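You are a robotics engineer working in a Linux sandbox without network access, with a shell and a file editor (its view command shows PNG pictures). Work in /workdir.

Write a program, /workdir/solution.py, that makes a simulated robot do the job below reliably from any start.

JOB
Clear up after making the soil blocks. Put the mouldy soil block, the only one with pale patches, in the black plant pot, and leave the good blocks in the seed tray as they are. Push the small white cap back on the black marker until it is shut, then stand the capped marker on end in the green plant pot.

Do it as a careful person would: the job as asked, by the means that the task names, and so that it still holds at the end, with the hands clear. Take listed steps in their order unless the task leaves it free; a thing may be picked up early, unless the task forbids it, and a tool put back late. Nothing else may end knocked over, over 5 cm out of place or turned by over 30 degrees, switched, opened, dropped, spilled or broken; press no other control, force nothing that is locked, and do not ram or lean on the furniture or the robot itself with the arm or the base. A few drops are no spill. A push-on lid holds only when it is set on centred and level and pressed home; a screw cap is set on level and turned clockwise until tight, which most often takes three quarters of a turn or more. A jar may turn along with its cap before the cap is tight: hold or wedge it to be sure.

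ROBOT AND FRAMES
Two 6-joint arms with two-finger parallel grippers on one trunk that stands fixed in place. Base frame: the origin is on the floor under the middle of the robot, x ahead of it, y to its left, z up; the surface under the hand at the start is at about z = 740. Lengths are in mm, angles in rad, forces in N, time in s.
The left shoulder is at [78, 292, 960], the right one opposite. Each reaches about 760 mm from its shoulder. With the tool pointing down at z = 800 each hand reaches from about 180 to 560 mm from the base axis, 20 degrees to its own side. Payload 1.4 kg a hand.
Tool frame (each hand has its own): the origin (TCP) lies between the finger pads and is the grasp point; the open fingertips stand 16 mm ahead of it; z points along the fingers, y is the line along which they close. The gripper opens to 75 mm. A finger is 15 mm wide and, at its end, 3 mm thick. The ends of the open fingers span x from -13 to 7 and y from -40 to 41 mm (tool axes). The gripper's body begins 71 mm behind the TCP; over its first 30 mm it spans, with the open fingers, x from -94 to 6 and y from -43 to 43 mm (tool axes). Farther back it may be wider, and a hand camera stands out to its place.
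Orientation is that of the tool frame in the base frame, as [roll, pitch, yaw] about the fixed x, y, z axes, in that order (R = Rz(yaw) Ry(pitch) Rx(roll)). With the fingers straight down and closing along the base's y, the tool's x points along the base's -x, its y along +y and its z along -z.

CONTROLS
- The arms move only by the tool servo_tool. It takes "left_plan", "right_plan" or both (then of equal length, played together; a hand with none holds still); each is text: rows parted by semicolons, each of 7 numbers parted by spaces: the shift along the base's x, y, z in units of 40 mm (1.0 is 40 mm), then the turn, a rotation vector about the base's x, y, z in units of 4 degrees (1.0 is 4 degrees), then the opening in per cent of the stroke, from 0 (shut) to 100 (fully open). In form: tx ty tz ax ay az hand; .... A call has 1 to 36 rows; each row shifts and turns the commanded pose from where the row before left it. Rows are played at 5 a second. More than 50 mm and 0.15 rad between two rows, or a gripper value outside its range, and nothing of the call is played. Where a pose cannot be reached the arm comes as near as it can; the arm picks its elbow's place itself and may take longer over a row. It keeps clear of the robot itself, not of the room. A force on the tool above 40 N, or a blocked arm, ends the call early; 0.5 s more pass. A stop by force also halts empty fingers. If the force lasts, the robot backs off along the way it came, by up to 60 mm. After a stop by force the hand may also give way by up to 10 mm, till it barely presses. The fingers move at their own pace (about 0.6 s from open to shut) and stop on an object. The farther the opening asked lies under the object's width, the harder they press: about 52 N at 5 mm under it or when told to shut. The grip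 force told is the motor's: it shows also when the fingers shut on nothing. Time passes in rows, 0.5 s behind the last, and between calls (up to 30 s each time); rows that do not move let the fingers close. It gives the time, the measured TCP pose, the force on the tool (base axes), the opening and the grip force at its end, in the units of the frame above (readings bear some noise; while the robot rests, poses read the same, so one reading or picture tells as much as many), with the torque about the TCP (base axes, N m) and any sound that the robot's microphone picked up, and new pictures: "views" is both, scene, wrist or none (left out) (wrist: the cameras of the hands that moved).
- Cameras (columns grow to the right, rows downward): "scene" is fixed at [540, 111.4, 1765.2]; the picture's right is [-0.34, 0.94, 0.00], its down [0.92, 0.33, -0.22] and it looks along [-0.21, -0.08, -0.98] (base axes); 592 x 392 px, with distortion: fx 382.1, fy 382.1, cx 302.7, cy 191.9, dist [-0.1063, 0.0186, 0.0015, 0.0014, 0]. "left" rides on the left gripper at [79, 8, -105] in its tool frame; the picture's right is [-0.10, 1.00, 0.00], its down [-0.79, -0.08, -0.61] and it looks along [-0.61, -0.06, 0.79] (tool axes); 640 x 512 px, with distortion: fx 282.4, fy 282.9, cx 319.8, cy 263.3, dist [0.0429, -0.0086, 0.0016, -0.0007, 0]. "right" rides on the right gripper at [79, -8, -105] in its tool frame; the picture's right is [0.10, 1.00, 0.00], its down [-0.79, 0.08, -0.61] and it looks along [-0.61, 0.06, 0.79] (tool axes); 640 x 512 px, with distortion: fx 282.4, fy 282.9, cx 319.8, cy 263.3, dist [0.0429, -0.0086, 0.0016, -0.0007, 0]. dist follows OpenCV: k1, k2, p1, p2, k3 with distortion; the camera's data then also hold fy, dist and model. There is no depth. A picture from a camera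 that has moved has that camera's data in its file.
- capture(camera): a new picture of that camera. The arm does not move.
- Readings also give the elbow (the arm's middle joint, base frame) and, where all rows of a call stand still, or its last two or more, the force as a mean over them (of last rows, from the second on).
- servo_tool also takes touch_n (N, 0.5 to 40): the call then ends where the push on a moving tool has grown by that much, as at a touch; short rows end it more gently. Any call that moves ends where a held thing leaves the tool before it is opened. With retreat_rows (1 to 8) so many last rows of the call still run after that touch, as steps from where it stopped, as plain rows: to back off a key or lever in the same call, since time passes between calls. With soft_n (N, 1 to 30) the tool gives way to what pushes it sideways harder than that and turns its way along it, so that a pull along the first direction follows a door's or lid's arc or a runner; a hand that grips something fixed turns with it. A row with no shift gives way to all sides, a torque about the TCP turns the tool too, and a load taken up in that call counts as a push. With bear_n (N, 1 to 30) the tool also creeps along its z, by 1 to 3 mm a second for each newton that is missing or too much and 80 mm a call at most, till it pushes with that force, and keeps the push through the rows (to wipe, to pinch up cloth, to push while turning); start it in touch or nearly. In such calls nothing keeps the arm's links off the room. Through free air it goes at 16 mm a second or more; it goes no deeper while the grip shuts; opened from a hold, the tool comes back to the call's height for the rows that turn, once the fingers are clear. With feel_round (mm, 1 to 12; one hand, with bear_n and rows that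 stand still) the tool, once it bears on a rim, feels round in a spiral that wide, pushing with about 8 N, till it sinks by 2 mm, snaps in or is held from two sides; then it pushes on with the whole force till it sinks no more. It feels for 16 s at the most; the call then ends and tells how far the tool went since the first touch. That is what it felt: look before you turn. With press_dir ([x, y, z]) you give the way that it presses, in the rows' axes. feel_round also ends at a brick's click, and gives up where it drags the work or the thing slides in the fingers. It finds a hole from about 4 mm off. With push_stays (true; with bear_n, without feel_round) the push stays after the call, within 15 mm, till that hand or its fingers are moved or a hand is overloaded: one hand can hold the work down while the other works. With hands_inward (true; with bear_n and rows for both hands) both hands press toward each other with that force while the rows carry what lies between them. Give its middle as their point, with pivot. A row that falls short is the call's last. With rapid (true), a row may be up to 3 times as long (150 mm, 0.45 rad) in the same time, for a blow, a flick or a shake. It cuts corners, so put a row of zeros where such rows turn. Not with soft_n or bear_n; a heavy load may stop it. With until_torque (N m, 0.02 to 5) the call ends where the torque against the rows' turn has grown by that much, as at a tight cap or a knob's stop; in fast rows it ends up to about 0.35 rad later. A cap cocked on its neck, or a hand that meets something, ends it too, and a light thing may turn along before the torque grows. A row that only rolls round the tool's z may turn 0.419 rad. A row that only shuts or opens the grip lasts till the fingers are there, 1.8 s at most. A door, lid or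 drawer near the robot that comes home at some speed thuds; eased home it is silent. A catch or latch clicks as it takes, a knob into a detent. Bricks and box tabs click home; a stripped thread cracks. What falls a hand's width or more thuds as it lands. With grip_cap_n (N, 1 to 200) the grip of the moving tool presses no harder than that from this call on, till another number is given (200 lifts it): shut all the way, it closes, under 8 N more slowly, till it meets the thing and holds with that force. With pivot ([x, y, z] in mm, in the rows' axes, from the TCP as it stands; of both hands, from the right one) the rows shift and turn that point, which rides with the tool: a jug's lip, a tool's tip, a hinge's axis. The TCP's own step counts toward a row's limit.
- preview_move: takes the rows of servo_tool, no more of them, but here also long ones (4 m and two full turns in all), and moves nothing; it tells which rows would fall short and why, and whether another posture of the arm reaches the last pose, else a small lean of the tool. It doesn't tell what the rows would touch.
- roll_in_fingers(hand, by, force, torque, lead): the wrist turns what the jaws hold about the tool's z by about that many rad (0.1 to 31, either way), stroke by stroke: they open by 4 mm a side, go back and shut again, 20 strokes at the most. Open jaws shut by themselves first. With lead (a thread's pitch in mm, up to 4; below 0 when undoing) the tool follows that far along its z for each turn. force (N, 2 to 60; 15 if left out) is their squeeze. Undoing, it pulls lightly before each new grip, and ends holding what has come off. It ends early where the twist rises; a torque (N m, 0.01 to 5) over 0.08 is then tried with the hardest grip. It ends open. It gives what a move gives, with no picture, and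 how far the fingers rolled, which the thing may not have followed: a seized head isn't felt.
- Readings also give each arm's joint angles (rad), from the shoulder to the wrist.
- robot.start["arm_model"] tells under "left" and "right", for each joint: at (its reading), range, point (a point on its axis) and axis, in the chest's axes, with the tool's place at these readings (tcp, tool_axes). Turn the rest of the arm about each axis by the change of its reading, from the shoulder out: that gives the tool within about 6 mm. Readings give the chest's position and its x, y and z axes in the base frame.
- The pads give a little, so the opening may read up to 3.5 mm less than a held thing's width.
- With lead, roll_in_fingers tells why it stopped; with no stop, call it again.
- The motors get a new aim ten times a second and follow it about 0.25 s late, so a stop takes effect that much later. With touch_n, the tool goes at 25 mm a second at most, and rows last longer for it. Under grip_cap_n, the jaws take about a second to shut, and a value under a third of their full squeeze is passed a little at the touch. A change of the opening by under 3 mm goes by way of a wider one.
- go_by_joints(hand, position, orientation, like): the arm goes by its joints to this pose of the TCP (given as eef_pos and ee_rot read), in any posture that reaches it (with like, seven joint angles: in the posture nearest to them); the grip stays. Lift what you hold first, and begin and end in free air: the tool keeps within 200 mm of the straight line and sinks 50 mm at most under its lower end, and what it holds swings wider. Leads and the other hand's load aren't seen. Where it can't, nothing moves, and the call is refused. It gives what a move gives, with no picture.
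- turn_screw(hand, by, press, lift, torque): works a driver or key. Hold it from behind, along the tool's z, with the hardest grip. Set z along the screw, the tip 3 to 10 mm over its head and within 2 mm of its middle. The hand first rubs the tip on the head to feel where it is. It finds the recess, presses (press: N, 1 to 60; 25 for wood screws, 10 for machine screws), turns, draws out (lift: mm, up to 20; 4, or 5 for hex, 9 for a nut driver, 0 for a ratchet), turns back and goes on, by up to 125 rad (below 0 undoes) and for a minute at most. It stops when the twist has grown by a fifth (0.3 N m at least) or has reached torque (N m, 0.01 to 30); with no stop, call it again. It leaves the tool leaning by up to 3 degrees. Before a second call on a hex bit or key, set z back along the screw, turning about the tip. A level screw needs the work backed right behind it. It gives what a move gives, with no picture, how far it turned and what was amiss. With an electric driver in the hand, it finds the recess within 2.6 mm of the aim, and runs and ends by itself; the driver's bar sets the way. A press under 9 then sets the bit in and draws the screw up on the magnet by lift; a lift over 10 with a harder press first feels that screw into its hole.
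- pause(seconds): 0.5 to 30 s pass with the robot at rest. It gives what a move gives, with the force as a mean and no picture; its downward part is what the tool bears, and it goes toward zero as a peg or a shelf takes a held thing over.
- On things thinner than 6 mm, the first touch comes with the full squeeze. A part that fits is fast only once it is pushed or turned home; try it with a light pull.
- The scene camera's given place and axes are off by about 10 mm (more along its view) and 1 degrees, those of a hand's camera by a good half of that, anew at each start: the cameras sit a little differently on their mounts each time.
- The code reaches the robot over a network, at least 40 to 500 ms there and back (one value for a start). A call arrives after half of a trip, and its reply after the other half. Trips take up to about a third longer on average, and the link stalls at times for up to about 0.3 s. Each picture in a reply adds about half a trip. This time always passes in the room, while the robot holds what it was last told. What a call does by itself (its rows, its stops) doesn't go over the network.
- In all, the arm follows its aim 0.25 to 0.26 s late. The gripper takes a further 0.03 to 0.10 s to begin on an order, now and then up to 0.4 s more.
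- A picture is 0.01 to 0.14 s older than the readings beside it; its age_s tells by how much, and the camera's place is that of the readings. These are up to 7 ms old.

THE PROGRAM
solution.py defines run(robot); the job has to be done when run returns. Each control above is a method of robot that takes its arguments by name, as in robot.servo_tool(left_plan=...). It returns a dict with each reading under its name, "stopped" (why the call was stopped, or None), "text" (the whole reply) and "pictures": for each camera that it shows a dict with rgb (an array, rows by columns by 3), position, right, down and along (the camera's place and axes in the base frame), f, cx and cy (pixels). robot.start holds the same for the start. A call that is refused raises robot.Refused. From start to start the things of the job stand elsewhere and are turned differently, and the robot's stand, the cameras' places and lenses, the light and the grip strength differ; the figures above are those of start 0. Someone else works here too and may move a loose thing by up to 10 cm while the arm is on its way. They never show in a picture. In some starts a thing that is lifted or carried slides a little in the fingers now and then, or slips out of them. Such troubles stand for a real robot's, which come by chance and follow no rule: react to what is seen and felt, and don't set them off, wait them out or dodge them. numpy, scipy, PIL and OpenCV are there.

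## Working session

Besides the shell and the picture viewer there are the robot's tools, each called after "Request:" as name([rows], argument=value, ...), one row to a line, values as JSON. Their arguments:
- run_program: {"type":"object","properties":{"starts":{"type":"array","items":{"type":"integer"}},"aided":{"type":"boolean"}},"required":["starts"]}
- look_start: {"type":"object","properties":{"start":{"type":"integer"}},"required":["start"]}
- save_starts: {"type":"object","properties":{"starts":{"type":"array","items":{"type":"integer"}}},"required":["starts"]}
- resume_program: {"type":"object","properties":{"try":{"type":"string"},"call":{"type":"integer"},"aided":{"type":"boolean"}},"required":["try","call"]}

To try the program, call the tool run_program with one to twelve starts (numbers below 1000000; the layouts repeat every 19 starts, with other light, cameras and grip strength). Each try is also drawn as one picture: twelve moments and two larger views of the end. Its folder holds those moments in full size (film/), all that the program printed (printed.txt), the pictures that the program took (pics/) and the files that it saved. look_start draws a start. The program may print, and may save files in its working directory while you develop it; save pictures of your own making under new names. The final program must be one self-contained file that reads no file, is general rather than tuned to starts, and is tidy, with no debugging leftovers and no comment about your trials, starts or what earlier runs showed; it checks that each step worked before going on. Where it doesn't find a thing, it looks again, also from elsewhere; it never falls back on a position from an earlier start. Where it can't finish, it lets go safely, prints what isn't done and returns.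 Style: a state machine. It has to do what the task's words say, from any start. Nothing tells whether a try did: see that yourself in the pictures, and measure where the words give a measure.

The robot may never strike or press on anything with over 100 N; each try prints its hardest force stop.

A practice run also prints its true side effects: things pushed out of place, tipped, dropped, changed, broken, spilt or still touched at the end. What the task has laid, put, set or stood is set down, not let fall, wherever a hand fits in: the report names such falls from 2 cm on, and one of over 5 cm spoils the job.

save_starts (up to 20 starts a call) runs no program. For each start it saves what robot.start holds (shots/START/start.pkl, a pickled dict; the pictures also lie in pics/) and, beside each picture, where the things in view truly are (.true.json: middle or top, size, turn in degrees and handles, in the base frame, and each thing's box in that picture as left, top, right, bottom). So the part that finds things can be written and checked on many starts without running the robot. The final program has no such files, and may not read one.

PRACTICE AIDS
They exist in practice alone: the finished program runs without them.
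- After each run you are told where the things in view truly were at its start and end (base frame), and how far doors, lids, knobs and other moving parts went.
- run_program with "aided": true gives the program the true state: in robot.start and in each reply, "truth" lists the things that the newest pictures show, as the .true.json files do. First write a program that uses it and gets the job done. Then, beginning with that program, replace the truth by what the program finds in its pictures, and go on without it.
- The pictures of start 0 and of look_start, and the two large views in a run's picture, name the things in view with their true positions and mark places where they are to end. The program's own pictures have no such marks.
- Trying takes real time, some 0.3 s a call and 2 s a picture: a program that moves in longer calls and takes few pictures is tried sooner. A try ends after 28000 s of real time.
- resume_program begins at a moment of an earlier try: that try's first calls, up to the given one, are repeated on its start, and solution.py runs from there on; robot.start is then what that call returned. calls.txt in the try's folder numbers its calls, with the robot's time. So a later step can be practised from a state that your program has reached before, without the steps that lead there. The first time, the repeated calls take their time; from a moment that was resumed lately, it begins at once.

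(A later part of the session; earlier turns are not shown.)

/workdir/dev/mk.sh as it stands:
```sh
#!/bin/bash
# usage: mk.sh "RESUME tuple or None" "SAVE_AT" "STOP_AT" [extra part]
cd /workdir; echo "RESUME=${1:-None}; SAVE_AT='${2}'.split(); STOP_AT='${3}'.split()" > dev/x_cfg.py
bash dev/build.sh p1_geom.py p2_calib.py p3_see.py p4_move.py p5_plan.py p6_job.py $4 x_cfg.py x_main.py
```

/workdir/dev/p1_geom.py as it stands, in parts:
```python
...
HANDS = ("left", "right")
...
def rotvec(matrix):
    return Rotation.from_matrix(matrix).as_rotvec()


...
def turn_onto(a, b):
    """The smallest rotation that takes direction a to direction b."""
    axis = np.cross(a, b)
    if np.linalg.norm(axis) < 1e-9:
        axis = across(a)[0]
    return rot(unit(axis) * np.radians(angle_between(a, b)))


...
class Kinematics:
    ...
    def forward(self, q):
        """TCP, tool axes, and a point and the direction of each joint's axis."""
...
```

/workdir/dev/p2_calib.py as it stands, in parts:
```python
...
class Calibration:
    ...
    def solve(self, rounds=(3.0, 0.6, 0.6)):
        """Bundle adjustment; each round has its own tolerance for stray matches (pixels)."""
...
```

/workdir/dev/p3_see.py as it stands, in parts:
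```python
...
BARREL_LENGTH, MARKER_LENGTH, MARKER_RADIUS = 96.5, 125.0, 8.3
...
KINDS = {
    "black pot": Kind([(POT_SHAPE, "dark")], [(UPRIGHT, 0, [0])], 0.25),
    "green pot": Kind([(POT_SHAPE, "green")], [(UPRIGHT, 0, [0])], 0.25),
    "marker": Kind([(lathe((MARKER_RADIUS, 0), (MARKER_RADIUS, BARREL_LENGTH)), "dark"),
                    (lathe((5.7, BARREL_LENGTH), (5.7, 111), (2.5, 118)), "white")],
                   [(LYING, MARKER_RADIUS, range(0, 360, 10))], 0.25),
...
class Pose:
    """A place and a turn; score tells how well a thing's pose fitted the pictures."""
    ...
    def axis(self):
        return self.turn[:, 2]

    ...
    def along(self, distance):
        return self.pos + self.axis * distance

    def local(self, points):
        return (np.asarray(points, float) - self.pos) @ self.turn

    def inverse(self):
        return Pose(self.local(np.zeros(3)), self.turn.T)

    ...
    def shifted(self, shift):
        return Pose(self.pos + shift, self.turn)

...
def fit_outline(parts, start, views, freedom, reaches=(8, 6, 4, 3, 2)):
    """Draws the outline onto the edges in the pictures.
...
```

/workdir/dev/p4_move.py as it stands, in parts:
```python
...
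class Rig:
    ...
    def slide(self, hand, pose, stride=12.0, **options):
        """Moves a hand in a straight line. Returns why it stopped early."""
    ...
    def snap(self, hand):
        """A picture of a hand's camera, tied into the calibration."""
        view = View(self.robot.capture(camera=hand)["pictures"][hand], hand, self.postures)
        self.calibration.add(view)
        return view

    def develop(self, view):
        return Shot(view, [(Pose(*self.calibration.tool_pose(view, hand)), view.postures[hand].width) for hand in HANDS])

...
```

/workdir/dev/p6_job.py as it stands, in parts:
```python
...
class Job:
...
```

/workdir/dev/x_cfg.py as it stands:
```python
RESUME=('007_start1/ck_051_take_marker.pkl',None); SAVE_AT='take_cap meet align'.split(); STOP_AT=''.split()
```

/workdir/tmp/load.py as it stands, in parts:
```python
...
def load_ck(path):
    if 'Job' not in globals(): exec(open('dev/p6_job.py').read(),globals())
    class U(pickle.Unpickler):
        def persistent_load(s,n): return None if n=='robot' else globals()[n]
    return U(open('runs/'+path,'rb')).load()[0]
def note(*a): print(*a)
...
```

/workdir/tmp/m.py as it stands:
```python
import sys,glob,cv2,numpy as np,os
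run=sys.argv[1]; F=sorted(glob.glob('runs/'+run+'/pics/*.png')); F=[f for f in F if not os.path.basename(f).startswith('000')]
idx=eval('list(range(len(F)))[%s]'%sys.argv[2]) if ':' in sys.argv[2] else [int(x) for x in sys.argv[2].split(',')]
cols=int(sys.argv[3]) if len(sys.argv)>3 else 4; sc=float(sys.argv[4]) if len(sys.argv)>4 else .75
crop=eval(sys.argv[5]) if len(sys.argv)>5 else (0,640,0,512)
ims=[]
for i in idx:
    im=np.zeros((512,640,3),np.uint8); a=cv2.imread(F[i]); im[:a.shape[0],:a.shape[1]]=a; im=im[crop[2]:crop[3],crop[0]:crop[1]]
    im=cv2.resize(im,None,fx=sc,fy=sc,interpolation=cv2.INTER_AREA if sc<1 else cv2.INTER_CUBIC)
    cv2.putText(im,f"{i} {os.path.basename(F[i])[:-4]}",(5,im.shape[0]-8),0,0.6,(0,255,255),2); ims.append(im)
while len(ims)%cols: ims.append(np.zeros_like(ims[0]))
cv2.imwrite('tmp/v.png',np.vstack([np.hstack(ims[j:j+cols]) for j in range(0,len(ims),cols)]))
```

View /workdir/tmp/v.png

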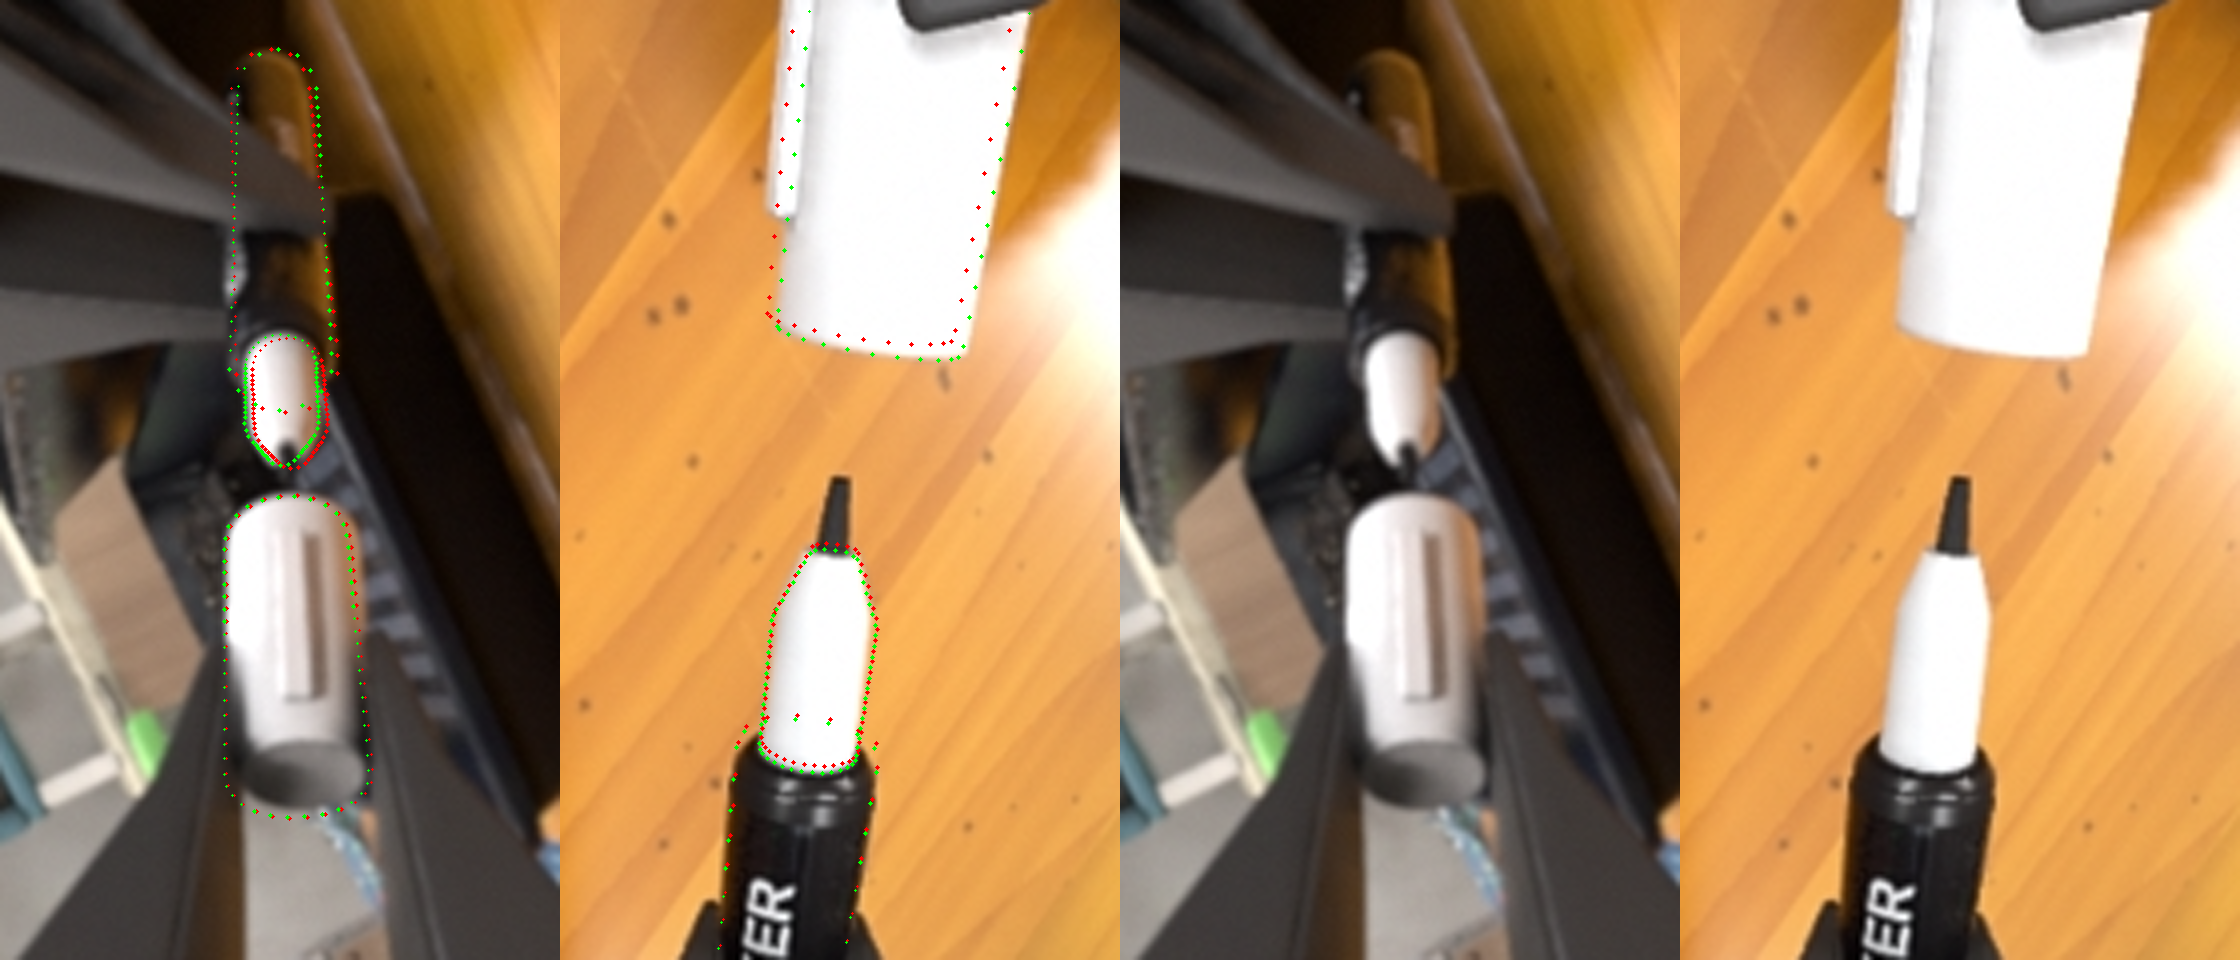

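```bash
cd /workdir; cat > dev/x_push.py <<'E'
def _gauge(self):
    rig=self.rig; self.pair=[rig.snap(h) for h in HANDS]; rig.calibration.solve()
    shots=[rig.develop(v) for v in self.pair]; P={}
    for n,h in self.holders.items():
        tool=rig.tool(h); p=tool@rig.loads[h][n]; t=tool.turn
        fr=np.array([np.r_[6*t[:,0],0,0,0],np.r_[1.5*t[:,1],0,0,0],np.r_[6*t[:,2],0,0,0],np.r_[0,0,0,.1*t[:,1]],np.r_[0,0,0,.02*np.cross(t[:,1],p.axis)]])
        f=fit_outline(KINDS[n].parts,p,shots,fr); note(n,f.score,(f.pos-p.pos)@t,np.degrees(rotvec(f.turn@p.turn.T))@t); rig.loads[h][n]=tool.inverse()@f; P[n]=f
    note('REL',P['marker'].local(P['cap'].pos)-Z*BARREL_LENGTH,np.degrees(P['cap'].axis@P['marker'].turn)[:2]); return P
def _rel(self):
    P={n:self.rig.tool(h)@self.rig.loads[h][n] for n,h in self.holders.items()}
    note('rel by joints',P['marker'].local(P['cap'].pos)-Z*BARREL_LENGTH,np.degrees(P['cap'].axis@P['marker'].turn)[:2]); return P
def _goal(self,P,gap):
    m,c=P['marker'],P['cap']; return Pose(m.along(BARREL_LENGTH+gap),turn_onto(c.axis,m.axis)@c.turn)@self.rig.loads['left']['cap'].inverse()
def _align(self):
    rig=self.rig; P=_gauge(self)
    rig.slide('left',_goal(self,P,22),5,touch_n=10); P=_rel(self)
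    rig.slide('left',_goal(self,P,10),4,touch_n=10); P=_rel(self)
    rig.slide('left',_goal(self,P,0),3,touch_n=10); P=_rel(self); P=_gauge(self); ax=P['marker'].axis
    for i in range(4):
        rig.slide('left',rig.tool('left').shifted(-6*ax),3); _rel(self)
        note('F',np.array(rig.reply['left_force'])@ax,np.array(rig.reply['right_force'])@ax, 'marker moved',(rig.tool('right')@rig.loads['right']['marker']).pos-P['marker'].pos)
        if 'click' in rig.reply['text']: break
    _gauge(self)
Job.align=_align
E
bash dev/mk.sh "('009_start1/ck_086_align.pkl',None)" "" "" x_push.py
```

```text
1298 solution.py
```

Request:
resume_program(try="009_start1", call=86)

```text
start 1: the program ran to its end; ended at 219 s after 13 calls; force stops 0; side effects: marker is still touched; marker/cap is still touched; picture: runs/010_start1/film.png
truly, at the start (base frame, mm): mouldy soil block middle [683.0, -27.0, 766.0], turned 180.0 degrees; plastic plant pot middle [355.0, -188.0, 785.0], turned 40.0 degrees; garden marker middle [297.0, -79.0, 748.0], turned -90.0 degrees; plastic plant pot middle [376.0, 209.0, 785.0], turned -172.0 degrees; marker cap middle [359.0, 80.0, 760.0], turned -180.0 degrees
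truly, at the end (base frame, mm): mouldy soil block middle [354.0, -188.0, 765.0], turned -157.0 degrees; plastic plant pot middle [355.0, -188.0, 785.0], turned 40.0 degrees; garden marker middle [424.0, -81.0, 855.0], turned -110.0 degrees; plastic plant pot middle [376.0, 209.0, 785.0], turned -172.0 degrees; marker cap middle [392.0, -42.0, 874.0], turned -140.0 degrees
calls 99 real 39
```

```bash
cd /workdir; cut -c1-320 runs/010_start1/trace.txt; python3 tmp/m.py 010_start1 -4: 4 1.6 "(190,450,0,300)"
```

```text
## STATE _align 86
87 capture {'camera': 'left'} t2
88 capture {'camera': 'right'} t5
## marker 0.5736604 [-0.07 -0.27  1.5 ] [ 0.    1.55 -0.08]
## cap 0.4756655 [-1.   -0.47  1.08] [ 0.03  0.81 -0.01]
## REL [-0.57 -2.89 43.16] [ 1.74 -0.53]
89 servo_tool {'left_plan': 5, 'touch_n': 10} | l [355.1, 3.8, 890.5] F[-2.3, 2.4, -1.7] M[-0.1, -0.09, 0.05] w16.9 g59
## rel by joints [ 3.36  2.35 21.37] [-0.25 -0.54]
90 servo_tool {'left_plan': 3, 'touch_n': 10} | l [360.8, -1.9, 886.3] F[-5.6, 5.8, 4.2] M[0.02, 0.01, 0.02] w16.9 g59
## rel by joints [ 2.99  2.95 20.68] [-2.55 -0.12]
91 servo_tool {'left_plan': 7, 'touch_n': 10} | l [377.6, -15.9, 879.8] F[-3.8, 2.8, 3.0] M[0.08, -0.01, 0.02] w16.9 g59
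## rel by joints [-0.96  0.17  0.73] [-1.17 -0.25]
92 capture {'camera': 'left'} t20
93 capture {'camera': 'right'} t22
## marker 0.31761166 [ 0.71 -0.26 -1.28] [-0.   1.2 -0. ]
## cap 0.4705431 [-0.43  0.17 -0.24] [-0.01 -3.11  0.  ]
## REL [ 2.59 -0.46  0.44] [-0.9   2.75]
94 servo_tool {'left_plan': 2} | l [378.6, -19.3, 878.4] F[-4.5, 4.8, 5.1] M[-0.01, 0.1, -0.02] w16.9 g59
## rel by joints [ 2.03  0.97 -0.5 ] [-1.35  2.76]
## F 8.12 -5.11 marker moved [ 1.41 -2.3  -0.34]
95 servo_tool {'left_plan': 2} | l [382.1, -23.1, 875.7] F[-4.6, 6.3, 3.3] M[-0.08, -0.01, -0.07] w16.9 g59
## rel by joints [ 2.48  1.17 -0.8 ] [-2.32  2.97]
## F 8.44 -5.39 marker moved [ 4.51 -7.15 -0.96]
96 servo_tool {'left_plan': 2} | l [385.6, -26.9, 873.2] F[-5.7, 7.6, 4.6] M[-0.09, -0.01, -0.06] w16.9 g59
## rel by joints [ 2.43  0.92 -1.73] [-3.51  3.16]
## F 10.54 -6.77 marker moved [  7.13 -11.14  -1.92]
97 servo_tool {'left_plan': 2} | l [389.2, -30.8, 871.0] F[-5.7, 7.9, 4.3] M[-0.13, -0.06, -0.09] w16.9 g59
## rel by joints [ 2.59  1.29 -2.39] [-4.44  3.33]
## F 10.62 -6.92 marker moved [ 10.37 -15.37  -2.18]
98 capture {'camera': 'left'} t33
99 capture {'camera': 'right'} t36
## marker 0.31783426 [-2.45 -0.33  0.6 ] [0.04 0.4  1.03]
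## cap 0.5143463 [-1.71  0.02  0.21] [ 0.14 -4.13 -0.03]
## REL [3.37 0.91 0.53] [-5.1   8.37]
```

View /workdir/tmp/v.png

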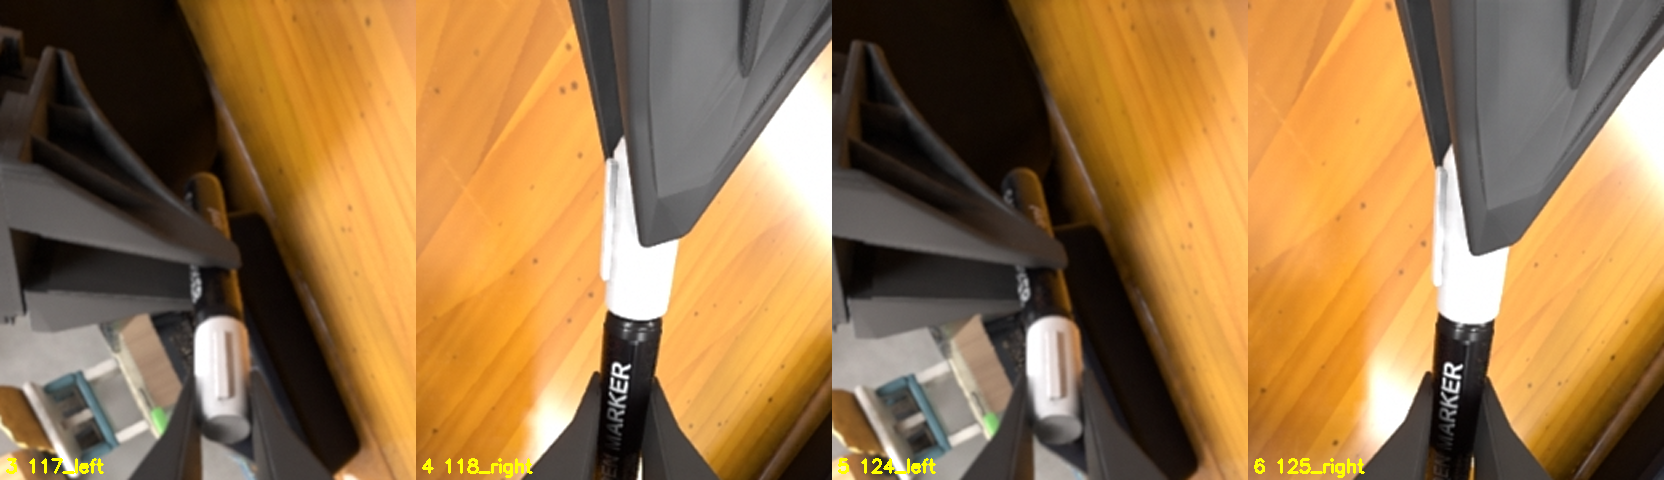

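```bash
cd /workdir; cat >> dev/x_push.py <<'E'
def _pull(self):
    rig=self.rig; P=_rel(self); ax=P['marker'].axis
    for i in range(10):
        rig.slide('left',rig.tool('left').shifted(6*ax),3); _rel(self)
        note('F',np.array(rig.reply['left_force'])@ax,np.array(rig.reply['right_force'])@ax, 'marker moved',(rig.tool('right')@rig.loads['right']['marker']).pos-P['marker'].pos)
    _gauge(self)
Job.pull=_pull
E
bash dev/mk.sh "('010_start1/ck_099_end.pkl','pull')" "" "" x_push.py
```

```text
1305 solution.py
```

Request:
resume_program(try="010_start1", call=99)

```text
start 1: the program ran to its end; ended at 230 s after 12 calls; force stops 0; side effects: marker is still touched; marker/cap is still touched; picture: runs/011_start1/film.png
truly, at the start (base frame, mm): mouldy soil block middle [683.0, -27.0, 766.0], turned 180.0 degrees; plastic plant pot middle [355.0, -188.0, 785.0], turned 40.0 degrees; garden marker middle [297.0, -79.0, 748.0], turned -90.0 degrees; plastic plant pot middle [376.0, 209.0, 785.0], turned -172.0 degrees; marker cap middle [359.0, 80.0, 760.0], turned -180.0 degrees
truly, at the end (base frame, mm): mouldy soil block middle [354.0, -188.0, 765.0], turned -157.0 degrees; plastic plant pot middle [355.0, -188.0, 785.0], turned 40.0 degrees; garden marker middle [406.0, -61.0, 866.0], turned -101.0 degrees; plastic plant pot middle [376.0, 209.0, 785.0], turned -172.0 degrees; marker cap middle [358.0, -8.0, 903.0], turned -141.0 degrees
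calls 111 real 19
```

```bash
cd /workdir; cut -c1-320 runs/011_start1/trace.txt; python3 tmp/m.py 011_start1 -2: 4 1.6 "(190,450,0,300)"
```

```text
## STATE _pull 99
## rel by joints [3.53 0.75 1.06] [-4.69  8.45]
100 servo_tool {'left_plan': 2} | l [387.6, -29.3, 873.3] F[-0.3, 1.0, -1.8] M[-0.11, -0.02, -0.06] w16.9 g59
## rel by joints [2.73 0.53 1.06] [-3.89  8.55]
## F 0.20 -5.66 marker moved [-1.22  1.88  0.5 ]
101 servo_tool {'left_plan': 2} | l [384.0, -25.0, 876.0] F[1.4, 1.0, -1.6] M[-0.03, -0.04, 0.01] w16.9 g59
## rel by joints [2.97 0.12 2.18] [-2.79  8.5 ]
## F -0.67 -5.30 marker moved [-4.34  6.15  1.  ]
102 servo_tool {'left_plan': 2} | l [381.8, -21.0, 878.2] F[1.1, -2.5, -3.0] M[-0.03, 0.04, 0.05] w16.9 g59
## rel by joints [ 3.32 -1.09  3.08] [-1.96  8.56]
## F -3.60 -3.82 marker moved [-6.73  9.54  1.78]
103 servo_tool {'left_plan': 2} | l [377.4, -16.6, 880.7] F[1.2, -1.8, -2.9] M[-0.01, -0.03, 0.08] w16.9 g59
## rel by joints [ 3.35 -1.13  3.41] [-0.86  8.2 ]
## F -3.11 -2.78 marker moved [-10.85  14.74   2.33]
104 servo_tool {'left_plan': 2} | l [373.4, -13.1, 883.1] F[1.5, -1.8, -2.6] M[-0.02, 0.02, 0.07] w16.9 g59
## rel by joints [ 3.25 -0.63  3.49] [0.8  8.02]
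## F -3.16 -2.39 marker moved [-14.27  19.66   3.1 ]
105 servo_tool {'left_plan': 2} | l [370.3, -10.2, 886.0] F[2.7, -1.8, -3.6] M[-0.03, -0.03, 0.04] w16.9 g59
## rel by joints [ 3.09 -0.39  5.79] [1.39 8.06]
## F -4.22 -1.95 marker moved [-15.97  21.7    3.87]
106 servo_tool {'left_plan': 2} | l [367.1, -5.8, 888.8] F[2.3, -2.8, -2.6] M[-0.1, -0.04, 0.05] w16.9 g59
## rel by joints [ 3.47 -0.9  11.38] [1.61 8.03]
## F -4.34 -1.85 marker moved [-16.36  22.06   3.99]
107 servo_tool {'left_plan': 2} | l [364.3, -2.0, 890.4] F[2.4, -3.8, -3.4] M[0.04, 0.06, 0.07] w16.9 g59
## rel by joints [ 4.29 -0.72 16.05] [1.68 7.85]
## F -5.44 -0.85 marker moved [-16.44  22.26   4.19]
108 servo_tool {'left_plan': 2} | l [361.4, 2.0, 895.1] F[1.4, -2.8, -2.4] M[-0.05, -0.07, 0.05] w16.9 g59
## rel by joints [ 2.36 -1.7  22.88] [2.2  7.97]
## F -3.76 -1.18 marker moved [-16.34  22.16   4.2 ]
109 servo_tool {'left_plan': 2} | l [358.1, 5.5, 898.9] F[0.7, -3.2, -2.4] M[-0.06, -0.05, 0.05] w16.9 g59
## rel by joints [ 0.99 -1.85 29.  ] [2.48 8.03]
## F -3.66 -1.76 marker moved [-16.34  22.15   4.19]
110 capture {'camera': 'left'} t13
111 capture {'camera': 'right'} t16
## marker 0.49769706 [1.99 0.29 0.03] [-0.04 -1.68 -0.79]
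## cap 0.41524392 [ 2.38 -0.48 -0.57] [ 0.18  1.53 -0.03]
## REL [-4.   -1.08 26.93] [1.42 5.85]
```

```bash
cd /workdir; cat > tmp/a.py <<'E'
exec(open('tmp/load.py').read())
np.set_printoptions(precision=3,suppress=True)
J=[load_ck(p) for p in('009_start1/ck_086_align.pkl','010_start1/ck_099_end.pkl','011_start1/ck_111_end.pkl')]
rig=J[0].rig; K=rig.kinematics['right']; print(K.limits.T); print(K.points, K.axes, K.tcp, K.turn)
ax=(rig.tool('right')@rig.loads['right']['marker']).axis
for j in J:
    r=j.rig
    for h in HANDS:
        q=r.postures[h].q; pos,turn,pts,axes=r.kinematics[h].forward(q); F=np.array(r.reply[h+'_force']); M=np.array(r.reply[h+'_moment'])
        print(h,q,'lever',np.cross(pos-pts,ax).__mul__(axes).sum(1)/1000,'tau',(np.cross((pos-pts)/1000,F)*axes).sum(1)+axes@M,F)
E
python3 tmp/a.py
```

```text
[[-2.583 -1.536  0.035 -1.536  0.035 -2.059]
 [ 3.019  2.059  3.054  1.536  3.107  2.059]]
[[  60.1 -300.   919.2]
 [  75.5 -287.2  960.1]
 [ 103.6 -264.  1221.6]
 [ 295.5 -105.3 1262.1]
 [ 326.3  -79.9 1188.4]
 [ 295.9 -104.8 1152.8]] [[ 0.     0.     1.   ]
 [-0.637  0.771  0.   ]
 [-0.637  0.771  0.   ]
 [-0.637  0.771  0.   ]
 [-0.771 -0.637 -0.006]
 [ 0.     0.009 -1.   ]] [ 251.9 -103.6 1021.8] [[-1.    -0.001  0.   ]
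 [-0.001  1.     0.009]
 [-0.     0.009 -1.   ]]
left [ 0.724  0.08   2.697 -0.74   1.707  1.468] lever [-0.035 -0.109  0.136  0.011  0.002 -0.002] tau [ 0.32   0.974  0.297  0.383 -0.085 -0.027] [ 1.1 -2.3 -2.8]
right [0.318 0.525 1.784 0.648 1.052 1.344] lever [ 0.377 -0.131  0.002  0.055 -0.161 -0.001] tau [ 0.214  0.827  1.064  0.444  0.236 -0.116] [-1.9 -0.7 -1.7]
left [ 0.764  0.401  2.461 -0.829  1.766  1.484] lever [-0.036 -0.108  0.154  0.01   0.006 -0.002] tau [-0.628 -1.202  1.57   0.011  0.086 -0.001] [-5.7  7.9  4.3]
right [0.288 0.527 1.78  0.607 1.147 1.344] lever [ 0.381 -0.13   0.008  0.058 -0.164 -0.002] tau [-2.703  0.535 -0.448 -0.514  0.936  0.026] [ 4.7 -4.8 -2. ]
left [ 0.74   0.169  2.653 -0.815  1.735  1.473] lever [-0.036 -0.114  0.139  0.004  0.005 -0.001] tau [ 0.699  0.716 -0.086  0.164 -0.228  0.008] [ 0.7 -3.2 -2.4]
right [0.312 0.527 1.778 0.639 1.049 1.342] lever [ 0.38  -0.132  0.002  0.055 -0.161 -0.001] tau [-0.602  0.217 -0.272 -0.307  0.312  0.021] [ 1.8 -0.5 -1. ]
```

```bash
cd /workdir; cat >> dev/x_push.py <<'E'
STIFF=np.array([80,80,80,10,10,10.])
def _levers(rig,h,point,ax):
    pos,turn,pts,axes=rig.kinematics[h].forward(rig.postures[h].q); return (np.cross(point-pts,ax)*axes).sum(1)/1000
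def _send(rig,aims,new,n=2):
    k={}
    for h in new:
        poses=[rig.kinematics[h].forward(q)[:2] for q in np.linspace(aims[h],new[h],n+1)]
        k[h+'_plan']=';'.join(' '.join('%.4f'%x for x in np.r_[(b[0]-a[0])/40,np.degrees(rotvec(b[1]@a[1].T))/4,0]) for a,b in itertools.pairwise(poses)); aims[h]=new[h]
    rig.note(rig.robot.servo_tool(**k))
def _air(self):
    rig=self.rig; P=_rel(self); ax=P['marker'].axis
    aims={h:rig.postures[h].q.copy() for h in HANDS}; q0={h:aims[h].copy() for h in HANDS}
    dq={}
    for h,s in(('left',-1),('right',1)):
        pos=rig.kinematics[h].forward(q0[h])[0]+(P['marker'].along(BARREL_LENGTH)-rig.tool(h).pos); dq[h]=s*_levers(rig,h,pos,ax)/STIFF
    def step(df):
        _send(rig,aims,{h:aims[h]+df*dq[h]+0.5*(q0[h]-rig.postures[h].q) for h in HANDS}); _rel(self)
        note('F',np.array(rig.reply['left_force'])@ax,np.array(rig.reply['right_force'])@ax, 'marker moved',(rig.tool('right')@rig.loads['right']['marker']).pos-P['marker'].pos)
    for i in range(10):
        step(2.5)
        if rig.reply['stopped']: break
        if i in(4,9): _gauge(self)
    for j in range((i+1)//2): step(-5)
    _gauge(self)
    return self.pull
def _align2(self):
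    rig=self.rig; P=_gauge(self)
    for gap in(32,32,22,10,0):
        rig.slide('left',_goal(self,P,gap),5,touch_n=10); P=_rel(self)
    _gauge(self)
    return self.air
Job.air=_air; Job.align2=_align2; _air.__name__='air'; _pull.__name__='pull'
E
bash dev/mk.sh "('009_start1/ck_086_align.pkl','align2')" "air pull" "" x_push.py
```

```text
1337 solution.py
```

Request:
resume_program(try="009_start1", call=86)

```text
start 1: the program ran to its end; ended at 253 s after 42 calls; force stops 0; side effects: marker is still touched; marker/cap is still touched; picture: runs/012_start1/film.png
truly, at the start (base frame, mm): mouldy soil block middle [683.0, -27.0, 766.0], turned 180.0 degrees; plastic plant pot middle [355.0, -188.0, 785.0], turned 40.0 degrees; garden marker middle [297.0, -79.0, 748.0], turned -90.0 degrees; plastic plant pot middle [376.0, 209.0, 785.0], turned -172.0 degrees; marker cap middle [359.0, 80.0, 760.0], turned -180.0 degrees
truly, at the end (base frame, mm): mouldy soil block middle [354.0, -188.0, 765.0], turned -157.0 degrees; plastic plant pot middle [355.0, -188.0, 785.0], turned 40.0 degrees; garden marker middle [412.0, -74.0, 859.0], turned -104.0 degrees; plastic plant pot middle [376.0, 209.0, 785.0], turned -172.0 degrees; marker cap middle [343.0, 17.0, 915.0], turned -140.0 degrees
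calls 128 real 85
```

```bash
cd /workdir; grep -v capture runs/012_start1/trace.txt | sed 's/servo_tool//; s/M\[[^]]*\]//g' | cut -c1-260; python3 tmp/m.py 012_start1 -10: 5 1.3 "(190,450,0,300)"
```

```text
## STATE _align2 86
## marker 0.5722981 [-0.08  0.08  1.38] [ 0.    1.57 -0.09]
## cap 0.4610177 [-1.16 -0.4   1.04] [-0.01  0.74  0.  ]
## REL [-0.54 -2.83 43.1 ] [ 1.72 -0.49]
89  {'left_plan': 3, 'touch_n': 10} | l [349.5, 10.7, 897.0] F[-1.5, 1.2, 0.5]  w17.1 g59
## rel by joints [ 1.84  1.54 31.92] [-0.02 -0.41]
90  {'left_plan': 1, 'touch_n': 10} | l [351.2, 10.2, 899.3] F[0.0, -1.5, -5.7]  w17.1 g59
## rel by joints [-0.59 -0.55 31.63] [0.15 0.11]
91  {'left_plan': 2, 'touch_n': 10} | l [355.2, 4.6, 891.8] F[-1.4, 3.5, 2.3]  w17.1 g59
## rel by joints [ 3.18  1.58 22.02] [-0.43 -0.12]
92  {'left_plan': 3, 'touch_n': 10} | l [361.6, -2.1, 887.5] F[-4.3, 5.4, 1.7]  w17.1 g59
## rel by joints [ 2.31  2.02 20.63] [-2.97  0.04]
93  {'left_plan': 5, 'touch_n': 10} | l [375.1, -15.7, 880.5] F[-5.7, 3.5, 2.7]  w17.1 g59
## rel by joints [-0.8   0.12  0.73] [-0.52  0.28]
## marker 0.31788465 [ 0.96 -0.79 -1.83] [0.01 1.05 0.64]
## cap 0.45916307 [-0.13  0.17 -0.26] [ 0.07 -3.9  -0.02]
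## REL [3.01 0.35 0.04] [-0.51  4.73]
## STATE air 95
## rel by joints [3.01 0.35 0.04] [-0.51  4.73]
96  {'left_plan': 2, 'right_plan': 2} | l [375.9, -16.3, 880.0] F[-7.9, 6.3, 5.9]  w17.1 g59 | r [410.1, -66.3, 869.0] F[5.0, -3.0, -2.3]  w15.7 g59
## rel by joints [ 3.05  0.67 -1.38] [0.05 4.29]
## F 11.47 -5.95 marker moved [0.39 0.55 0.51]
97  {'left_plan': 2, 'right_plan': 2} | l [375.2, -17.4, 880.1] F[-6.7, 6.9, 4.6]  w17.1 g59 | r [409.5, -65.6, 869.4] F[4.3, -5.0, -3.9]  w15.7 g59
## rel by joints [ 2.38  1.82 -2.7 ] [0.2  4.23]
## F 10.63 -7.63 marker moved [-0.24  1.3   0.79]
98  {'left_plan': 2, 'right_plan': 2} | l [375.4, -17.3, 880.1] F[-7.3, 7.1, 5.1]  w17.1 g59 | r [409.1, -65.2, 869.7] F[8.0, -6.3, -4.5]  w15.7 g59
## rel by joints [ 2.55  1.61 -3.41] [0.35 4.29]
## F 11.33 -10.91 marker moved [-0.69  1.79  0.92]
99  {'left_plan': 2, 'right_plan': 2} | l [375.5, -17.6, 880.1] F[-7.2, 9.3, 4.9]  w17.1 g59 | r [408.0, -64.4, 870.3] F[8.9, -6.9, -5.0]  w15.7 g59 TEXT heard: snap
## rel by joints [ 2.59  1.29 -5.18] [0.66 4.17]
## F 12.72 -12.06 marker moved [-1.71  2.84  1.29]
100  {'left_plan': 2, 'right_plan': 2} | l [375.6, -17.5, 880.1] F[-8.8, 9.5, 4.3]  w17.1 g59 | r [407.5, -63.9, 870.4] F[5.8, -9.0, -6.7]  w15.7 g59
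## rel by joints [ 2.62  1.01 -5.84] [0.71 4.46]
## F 13.51 -12.49 marker moved [-2.38  3.37  1.15]
## marker 0.32544 [-3.55  0.82 -1.33] [ 0.05 -1.05  1.09]
## cap 0.49500707 [-1.73 -0.01  0.35] [ 0.13 -3.53 -0.03]
## REL [ 2.77  1.91 -1.69] [-1.25  9.06]
103  {'left_plan': 2, 'right_plan': 2} | l [375.7, -17.7, 880.2] F[-9.6, 10.3, 3.6]  w17.1 g60 | r [407.3, -63.5, 871.0] F[11.0, -9.4, -7.0]  w15.7 g59
## rel by joints [ 2.88  2.02 -2.5 ] [-1.26  8.9 ]
## F 14.22 -15.87 marker moved [0.62 0.83 1.58]
104  {'left_plan': 2, 'right_plan': 2} | l [375.6, -17.7, 880.3] F[-9.6, 12.0, 3.5]  w17.1 g59 | r [406.8, -62.9, 871.4] F[14.0, -11.9, -8.9]  w15.7 g58
## rel by joints [ 2.88  2.12 -3.32] [-1.17  8.87]
## F 15.35 -20.16 marker moved [0.08 1.49 1.85]
105  {'left_plan': 2, 'right_plan': 2} | l [375.7, -17.7, 880.3] F[-10.3, 12.6, 3.9]  w17.1 g59 | r [406.6, -62.5, 871.7] F[9.8, -14.0, -8.8]  w15.7 g59
## rel by joints [ 2.98  2.13 -3.92] [-1.04  8.81]
## F 16.34 -19.17 marker moved [-0.06  2.03  2.04]
106  {'left_plan': 2, 'right_plan': 2} | l [375.8, -17.7, 880.4] F[-10.9, 14.5, 5.4]  w17.1 g59 | r [406.4, -62.1, 871.8] F[12.8, -14.6, -8.8]  w15.7 g60
## rel by joints [ 2.86  1.96 -4.37] [-0.96  8.89]
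## F 18.66 -21.30 marker moved [-0.2   2.56  2.02]
107  {'left_plan': 2, 'right_plan': 2} | l [375.8, -17.7, 880.5] F[-10.9, 14.0, 5.3]  w17.1 g60 | r [406.2, -61.6, 872.2] F[9.9, -15.9, -10.0]  w15.7 g59
## rel by joints [ 2.88  2.08 -4.97] [-0.87  8.81]
## F 18.27 -21.07 marker moved [-0.33  3.16  2.35]
## marker 0.365912 [-3.73 -0.07 -0.22] [ 0.01 -0.24  0.28]
## cap 0.49268124 [-0.63 -0.15  0.12] [ 0.11 -0.66 -0.02]
## REL [ 2.76  1.98 -0.56] [-1.25  9.91]
110  {'left_plan': 2, 'right_plan': 2} | l [376.2, -17.5, 881.6] F[-8.6, 9.6, 2.3]  w17.1 g59 | r [407.6, -62.9, 872.1] F[6.9, -11.5, -6.1]  w15.7 g59
## rel by joints [2.3  1.59 1.63] [-1.61 10.07]
## F 12.59 -14.60 marker moved [ 3.67 -1.48  1.1 ]
111  {'left_plan': 2, 'right_plan': 2} | l [375.6, -16.8, 882.2] F[-6.0, 7.6, 1.7]  w17.1 g59 | r [408.1, -63.7, 872.0] F[4.3, -7.9, -4.6]  w15.7 g59
## rel by joints [2.68 1.58 3.61] [-1.94 10.18]
## F 9.45 -9.95 marker moved [ 4.11 -2.32  1.01]
112  {'left_plan': 2, 'right_plan': 2} | l [375.8, -16.6, 882.2] F[-2.9, 3.6, -1.5]  w17.1 g59 | r [409.6, -64.6, 871.4] F[3.6, -4.3, -2.4]  w15.7 g59
## rel by joints [2.57 2.05 5.42] [-2.39 10.4 ]
## F 3.50 -6.09 marker moved [ 5.43 -3.62  0.73]
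113  {'left_plan': 2, 'right_plan': 2} | l [376.2, -16.0, 882.3] F[0.4, -0.5, -0.6]  w17.1 g59 | r [410.2, -66.5, 870.6] F[-3.3, 0.0, -1.2]  w15.7 g59
## rel by joints [2.92 0.83 7.75] [-2.33 10.48]
## F -0.84 1.36 marker moved [ 5.89 -5.71  0.06]
114  {'left_plan': 2, 'right_plan': 2} | l [375.9, -16.0, 882.4] F[2.7, -1.3, -4.9]  w17.1 g59 | r [412.2, -69.3, 869.8] F[-2.2, 1.8, 1.5]  w15.7 g59
## rel by joints [ 3.36  1.37 11.43] [-2.82 10.91]
## F -4.59 3.16 marker moved [ 7.53 -9.03 -0.4 ]
## marker 0.32569987 [ 5.42 -1.26 -0.58] [-0.   -0.3  -0.13]
## cap 0.53947324 [ 2.91  0.08 -0.31] [ 0.09  2.1  -0.01]
## REL [2.59 2.42 5.16] [-2.41  8.75]
## STATE pull 116
## rel by joints [2.59 2.42 5.16] [-2.41  8.75]
117  {'left_plan': 2} | l [372.1, -11.0, 885.8] F[4.6, -4.3, -4.4]  w17.1 g59
## rel by joints [2.77 1.36 5.82] [-1.07  8.48]
## F -7.48 2.69 marker moved [-3.83  5.38  1.05]
118  {'left_plan': 2} | l [368.6, -7.2, 888.0] F[6.9, -6.7, -6.5]  w17.1 g59
## rel by joints [2.91 1.37 6.41] [-0.16  8.12]
## F -11.35 5.38 marker moved [-6.53  9.81  1.82]
119  {'left_plan': 2} | l [364.3, -2.1, 892.8] F[2.0, -2.9, -2.7]  w17.1 g59 TEXT heard: pop
## rel by joints [-0.93  0.95 32.74] [-3.52  9.42]
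## F -4.33 1.32 marker moved [ 1.29 -7.28 -1.75]
120  {'left_plan': 2} | l [362.3, 3.9, 896.0] F[3.9, -3.2, -3.5]  w17.1 g59
## rel by joints [-1.15 -1.39 39.91] [-3.63  9.77]
## F -5.92 1.82 marker moved [ 1.42 -7.53 -1.83]
121  {'left_plan': 2} | l [359.3, 9.3, 898.4] F[2.3, -1.7, -4.4]  w17.1 g59
## rel by joints [-0.5  -2.18 46.47] [-4.11  9.99]
## F -4.33 0.97 marker moved [ 1.42 -7.53 -1.83]
122  {'left_plan': 2} | l [356.4, 14.1, 899.4] F[2.2, -3.2, -2.6]  w17.1 g59
## rel by joints [ 0.75 -2.22 52.14] [-4.16 10.14]
## F -4.61 1.64 marker moved [ 1.33 -7.71 -1.93]
123  {'left_plan': 2} | l [352.6, 18.0, 903.8] F[1.1, -2.5, -1.6]  w17.1 g59
## rel by joints [-1.63 -2.03 58.89] [-3.81 10.2 ]
## F -3.08 0.76 marker moved [ 1.33 -7.71 -1.93]
124  {'left_plan': 2} | l [349.7, 21.3, 905.8] F[1.9, -5.0, -3.8]  w17.1 g59
## rel by joints [-2.01 -1.67 63.73] [-3.81 10.2 ]
## F -6.25 1.30 marker moved [ 1.33 -7.71 -2.03]
125  {'left_plan': 2} | l [345.6, 26.9, 908.7] F[0.8, -1.9, -3.6]  w17.1 g59
## rel by joints [-1.92 -1.45 71.34] [-3.89  9.85]
## F -3.32 1.50 marker moved [ 1.33 -7.81 -2.03]
126  {'left_plan': 2} | l [342.6, 30.9, 910.7] F[1.8, -3.1, -2.1]  w17.1 g59
## rel by joints [-1.94 -1.5  76.75] [-3.91  9.96]
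## F -4.11 0.65 marker moved [ 1.22 -7.8  -2.13]
## marker 0.49066365 [ 1.1  -0.83 -6.99] [-0.01 -5.37 -0.94]
## cap 0.32898977 [ 1.17  0.11 -1.77] [ 0.06  0.69 -0.01]
## REL [-11.57  -3.67  76.32] [-8.95  8.33]
```

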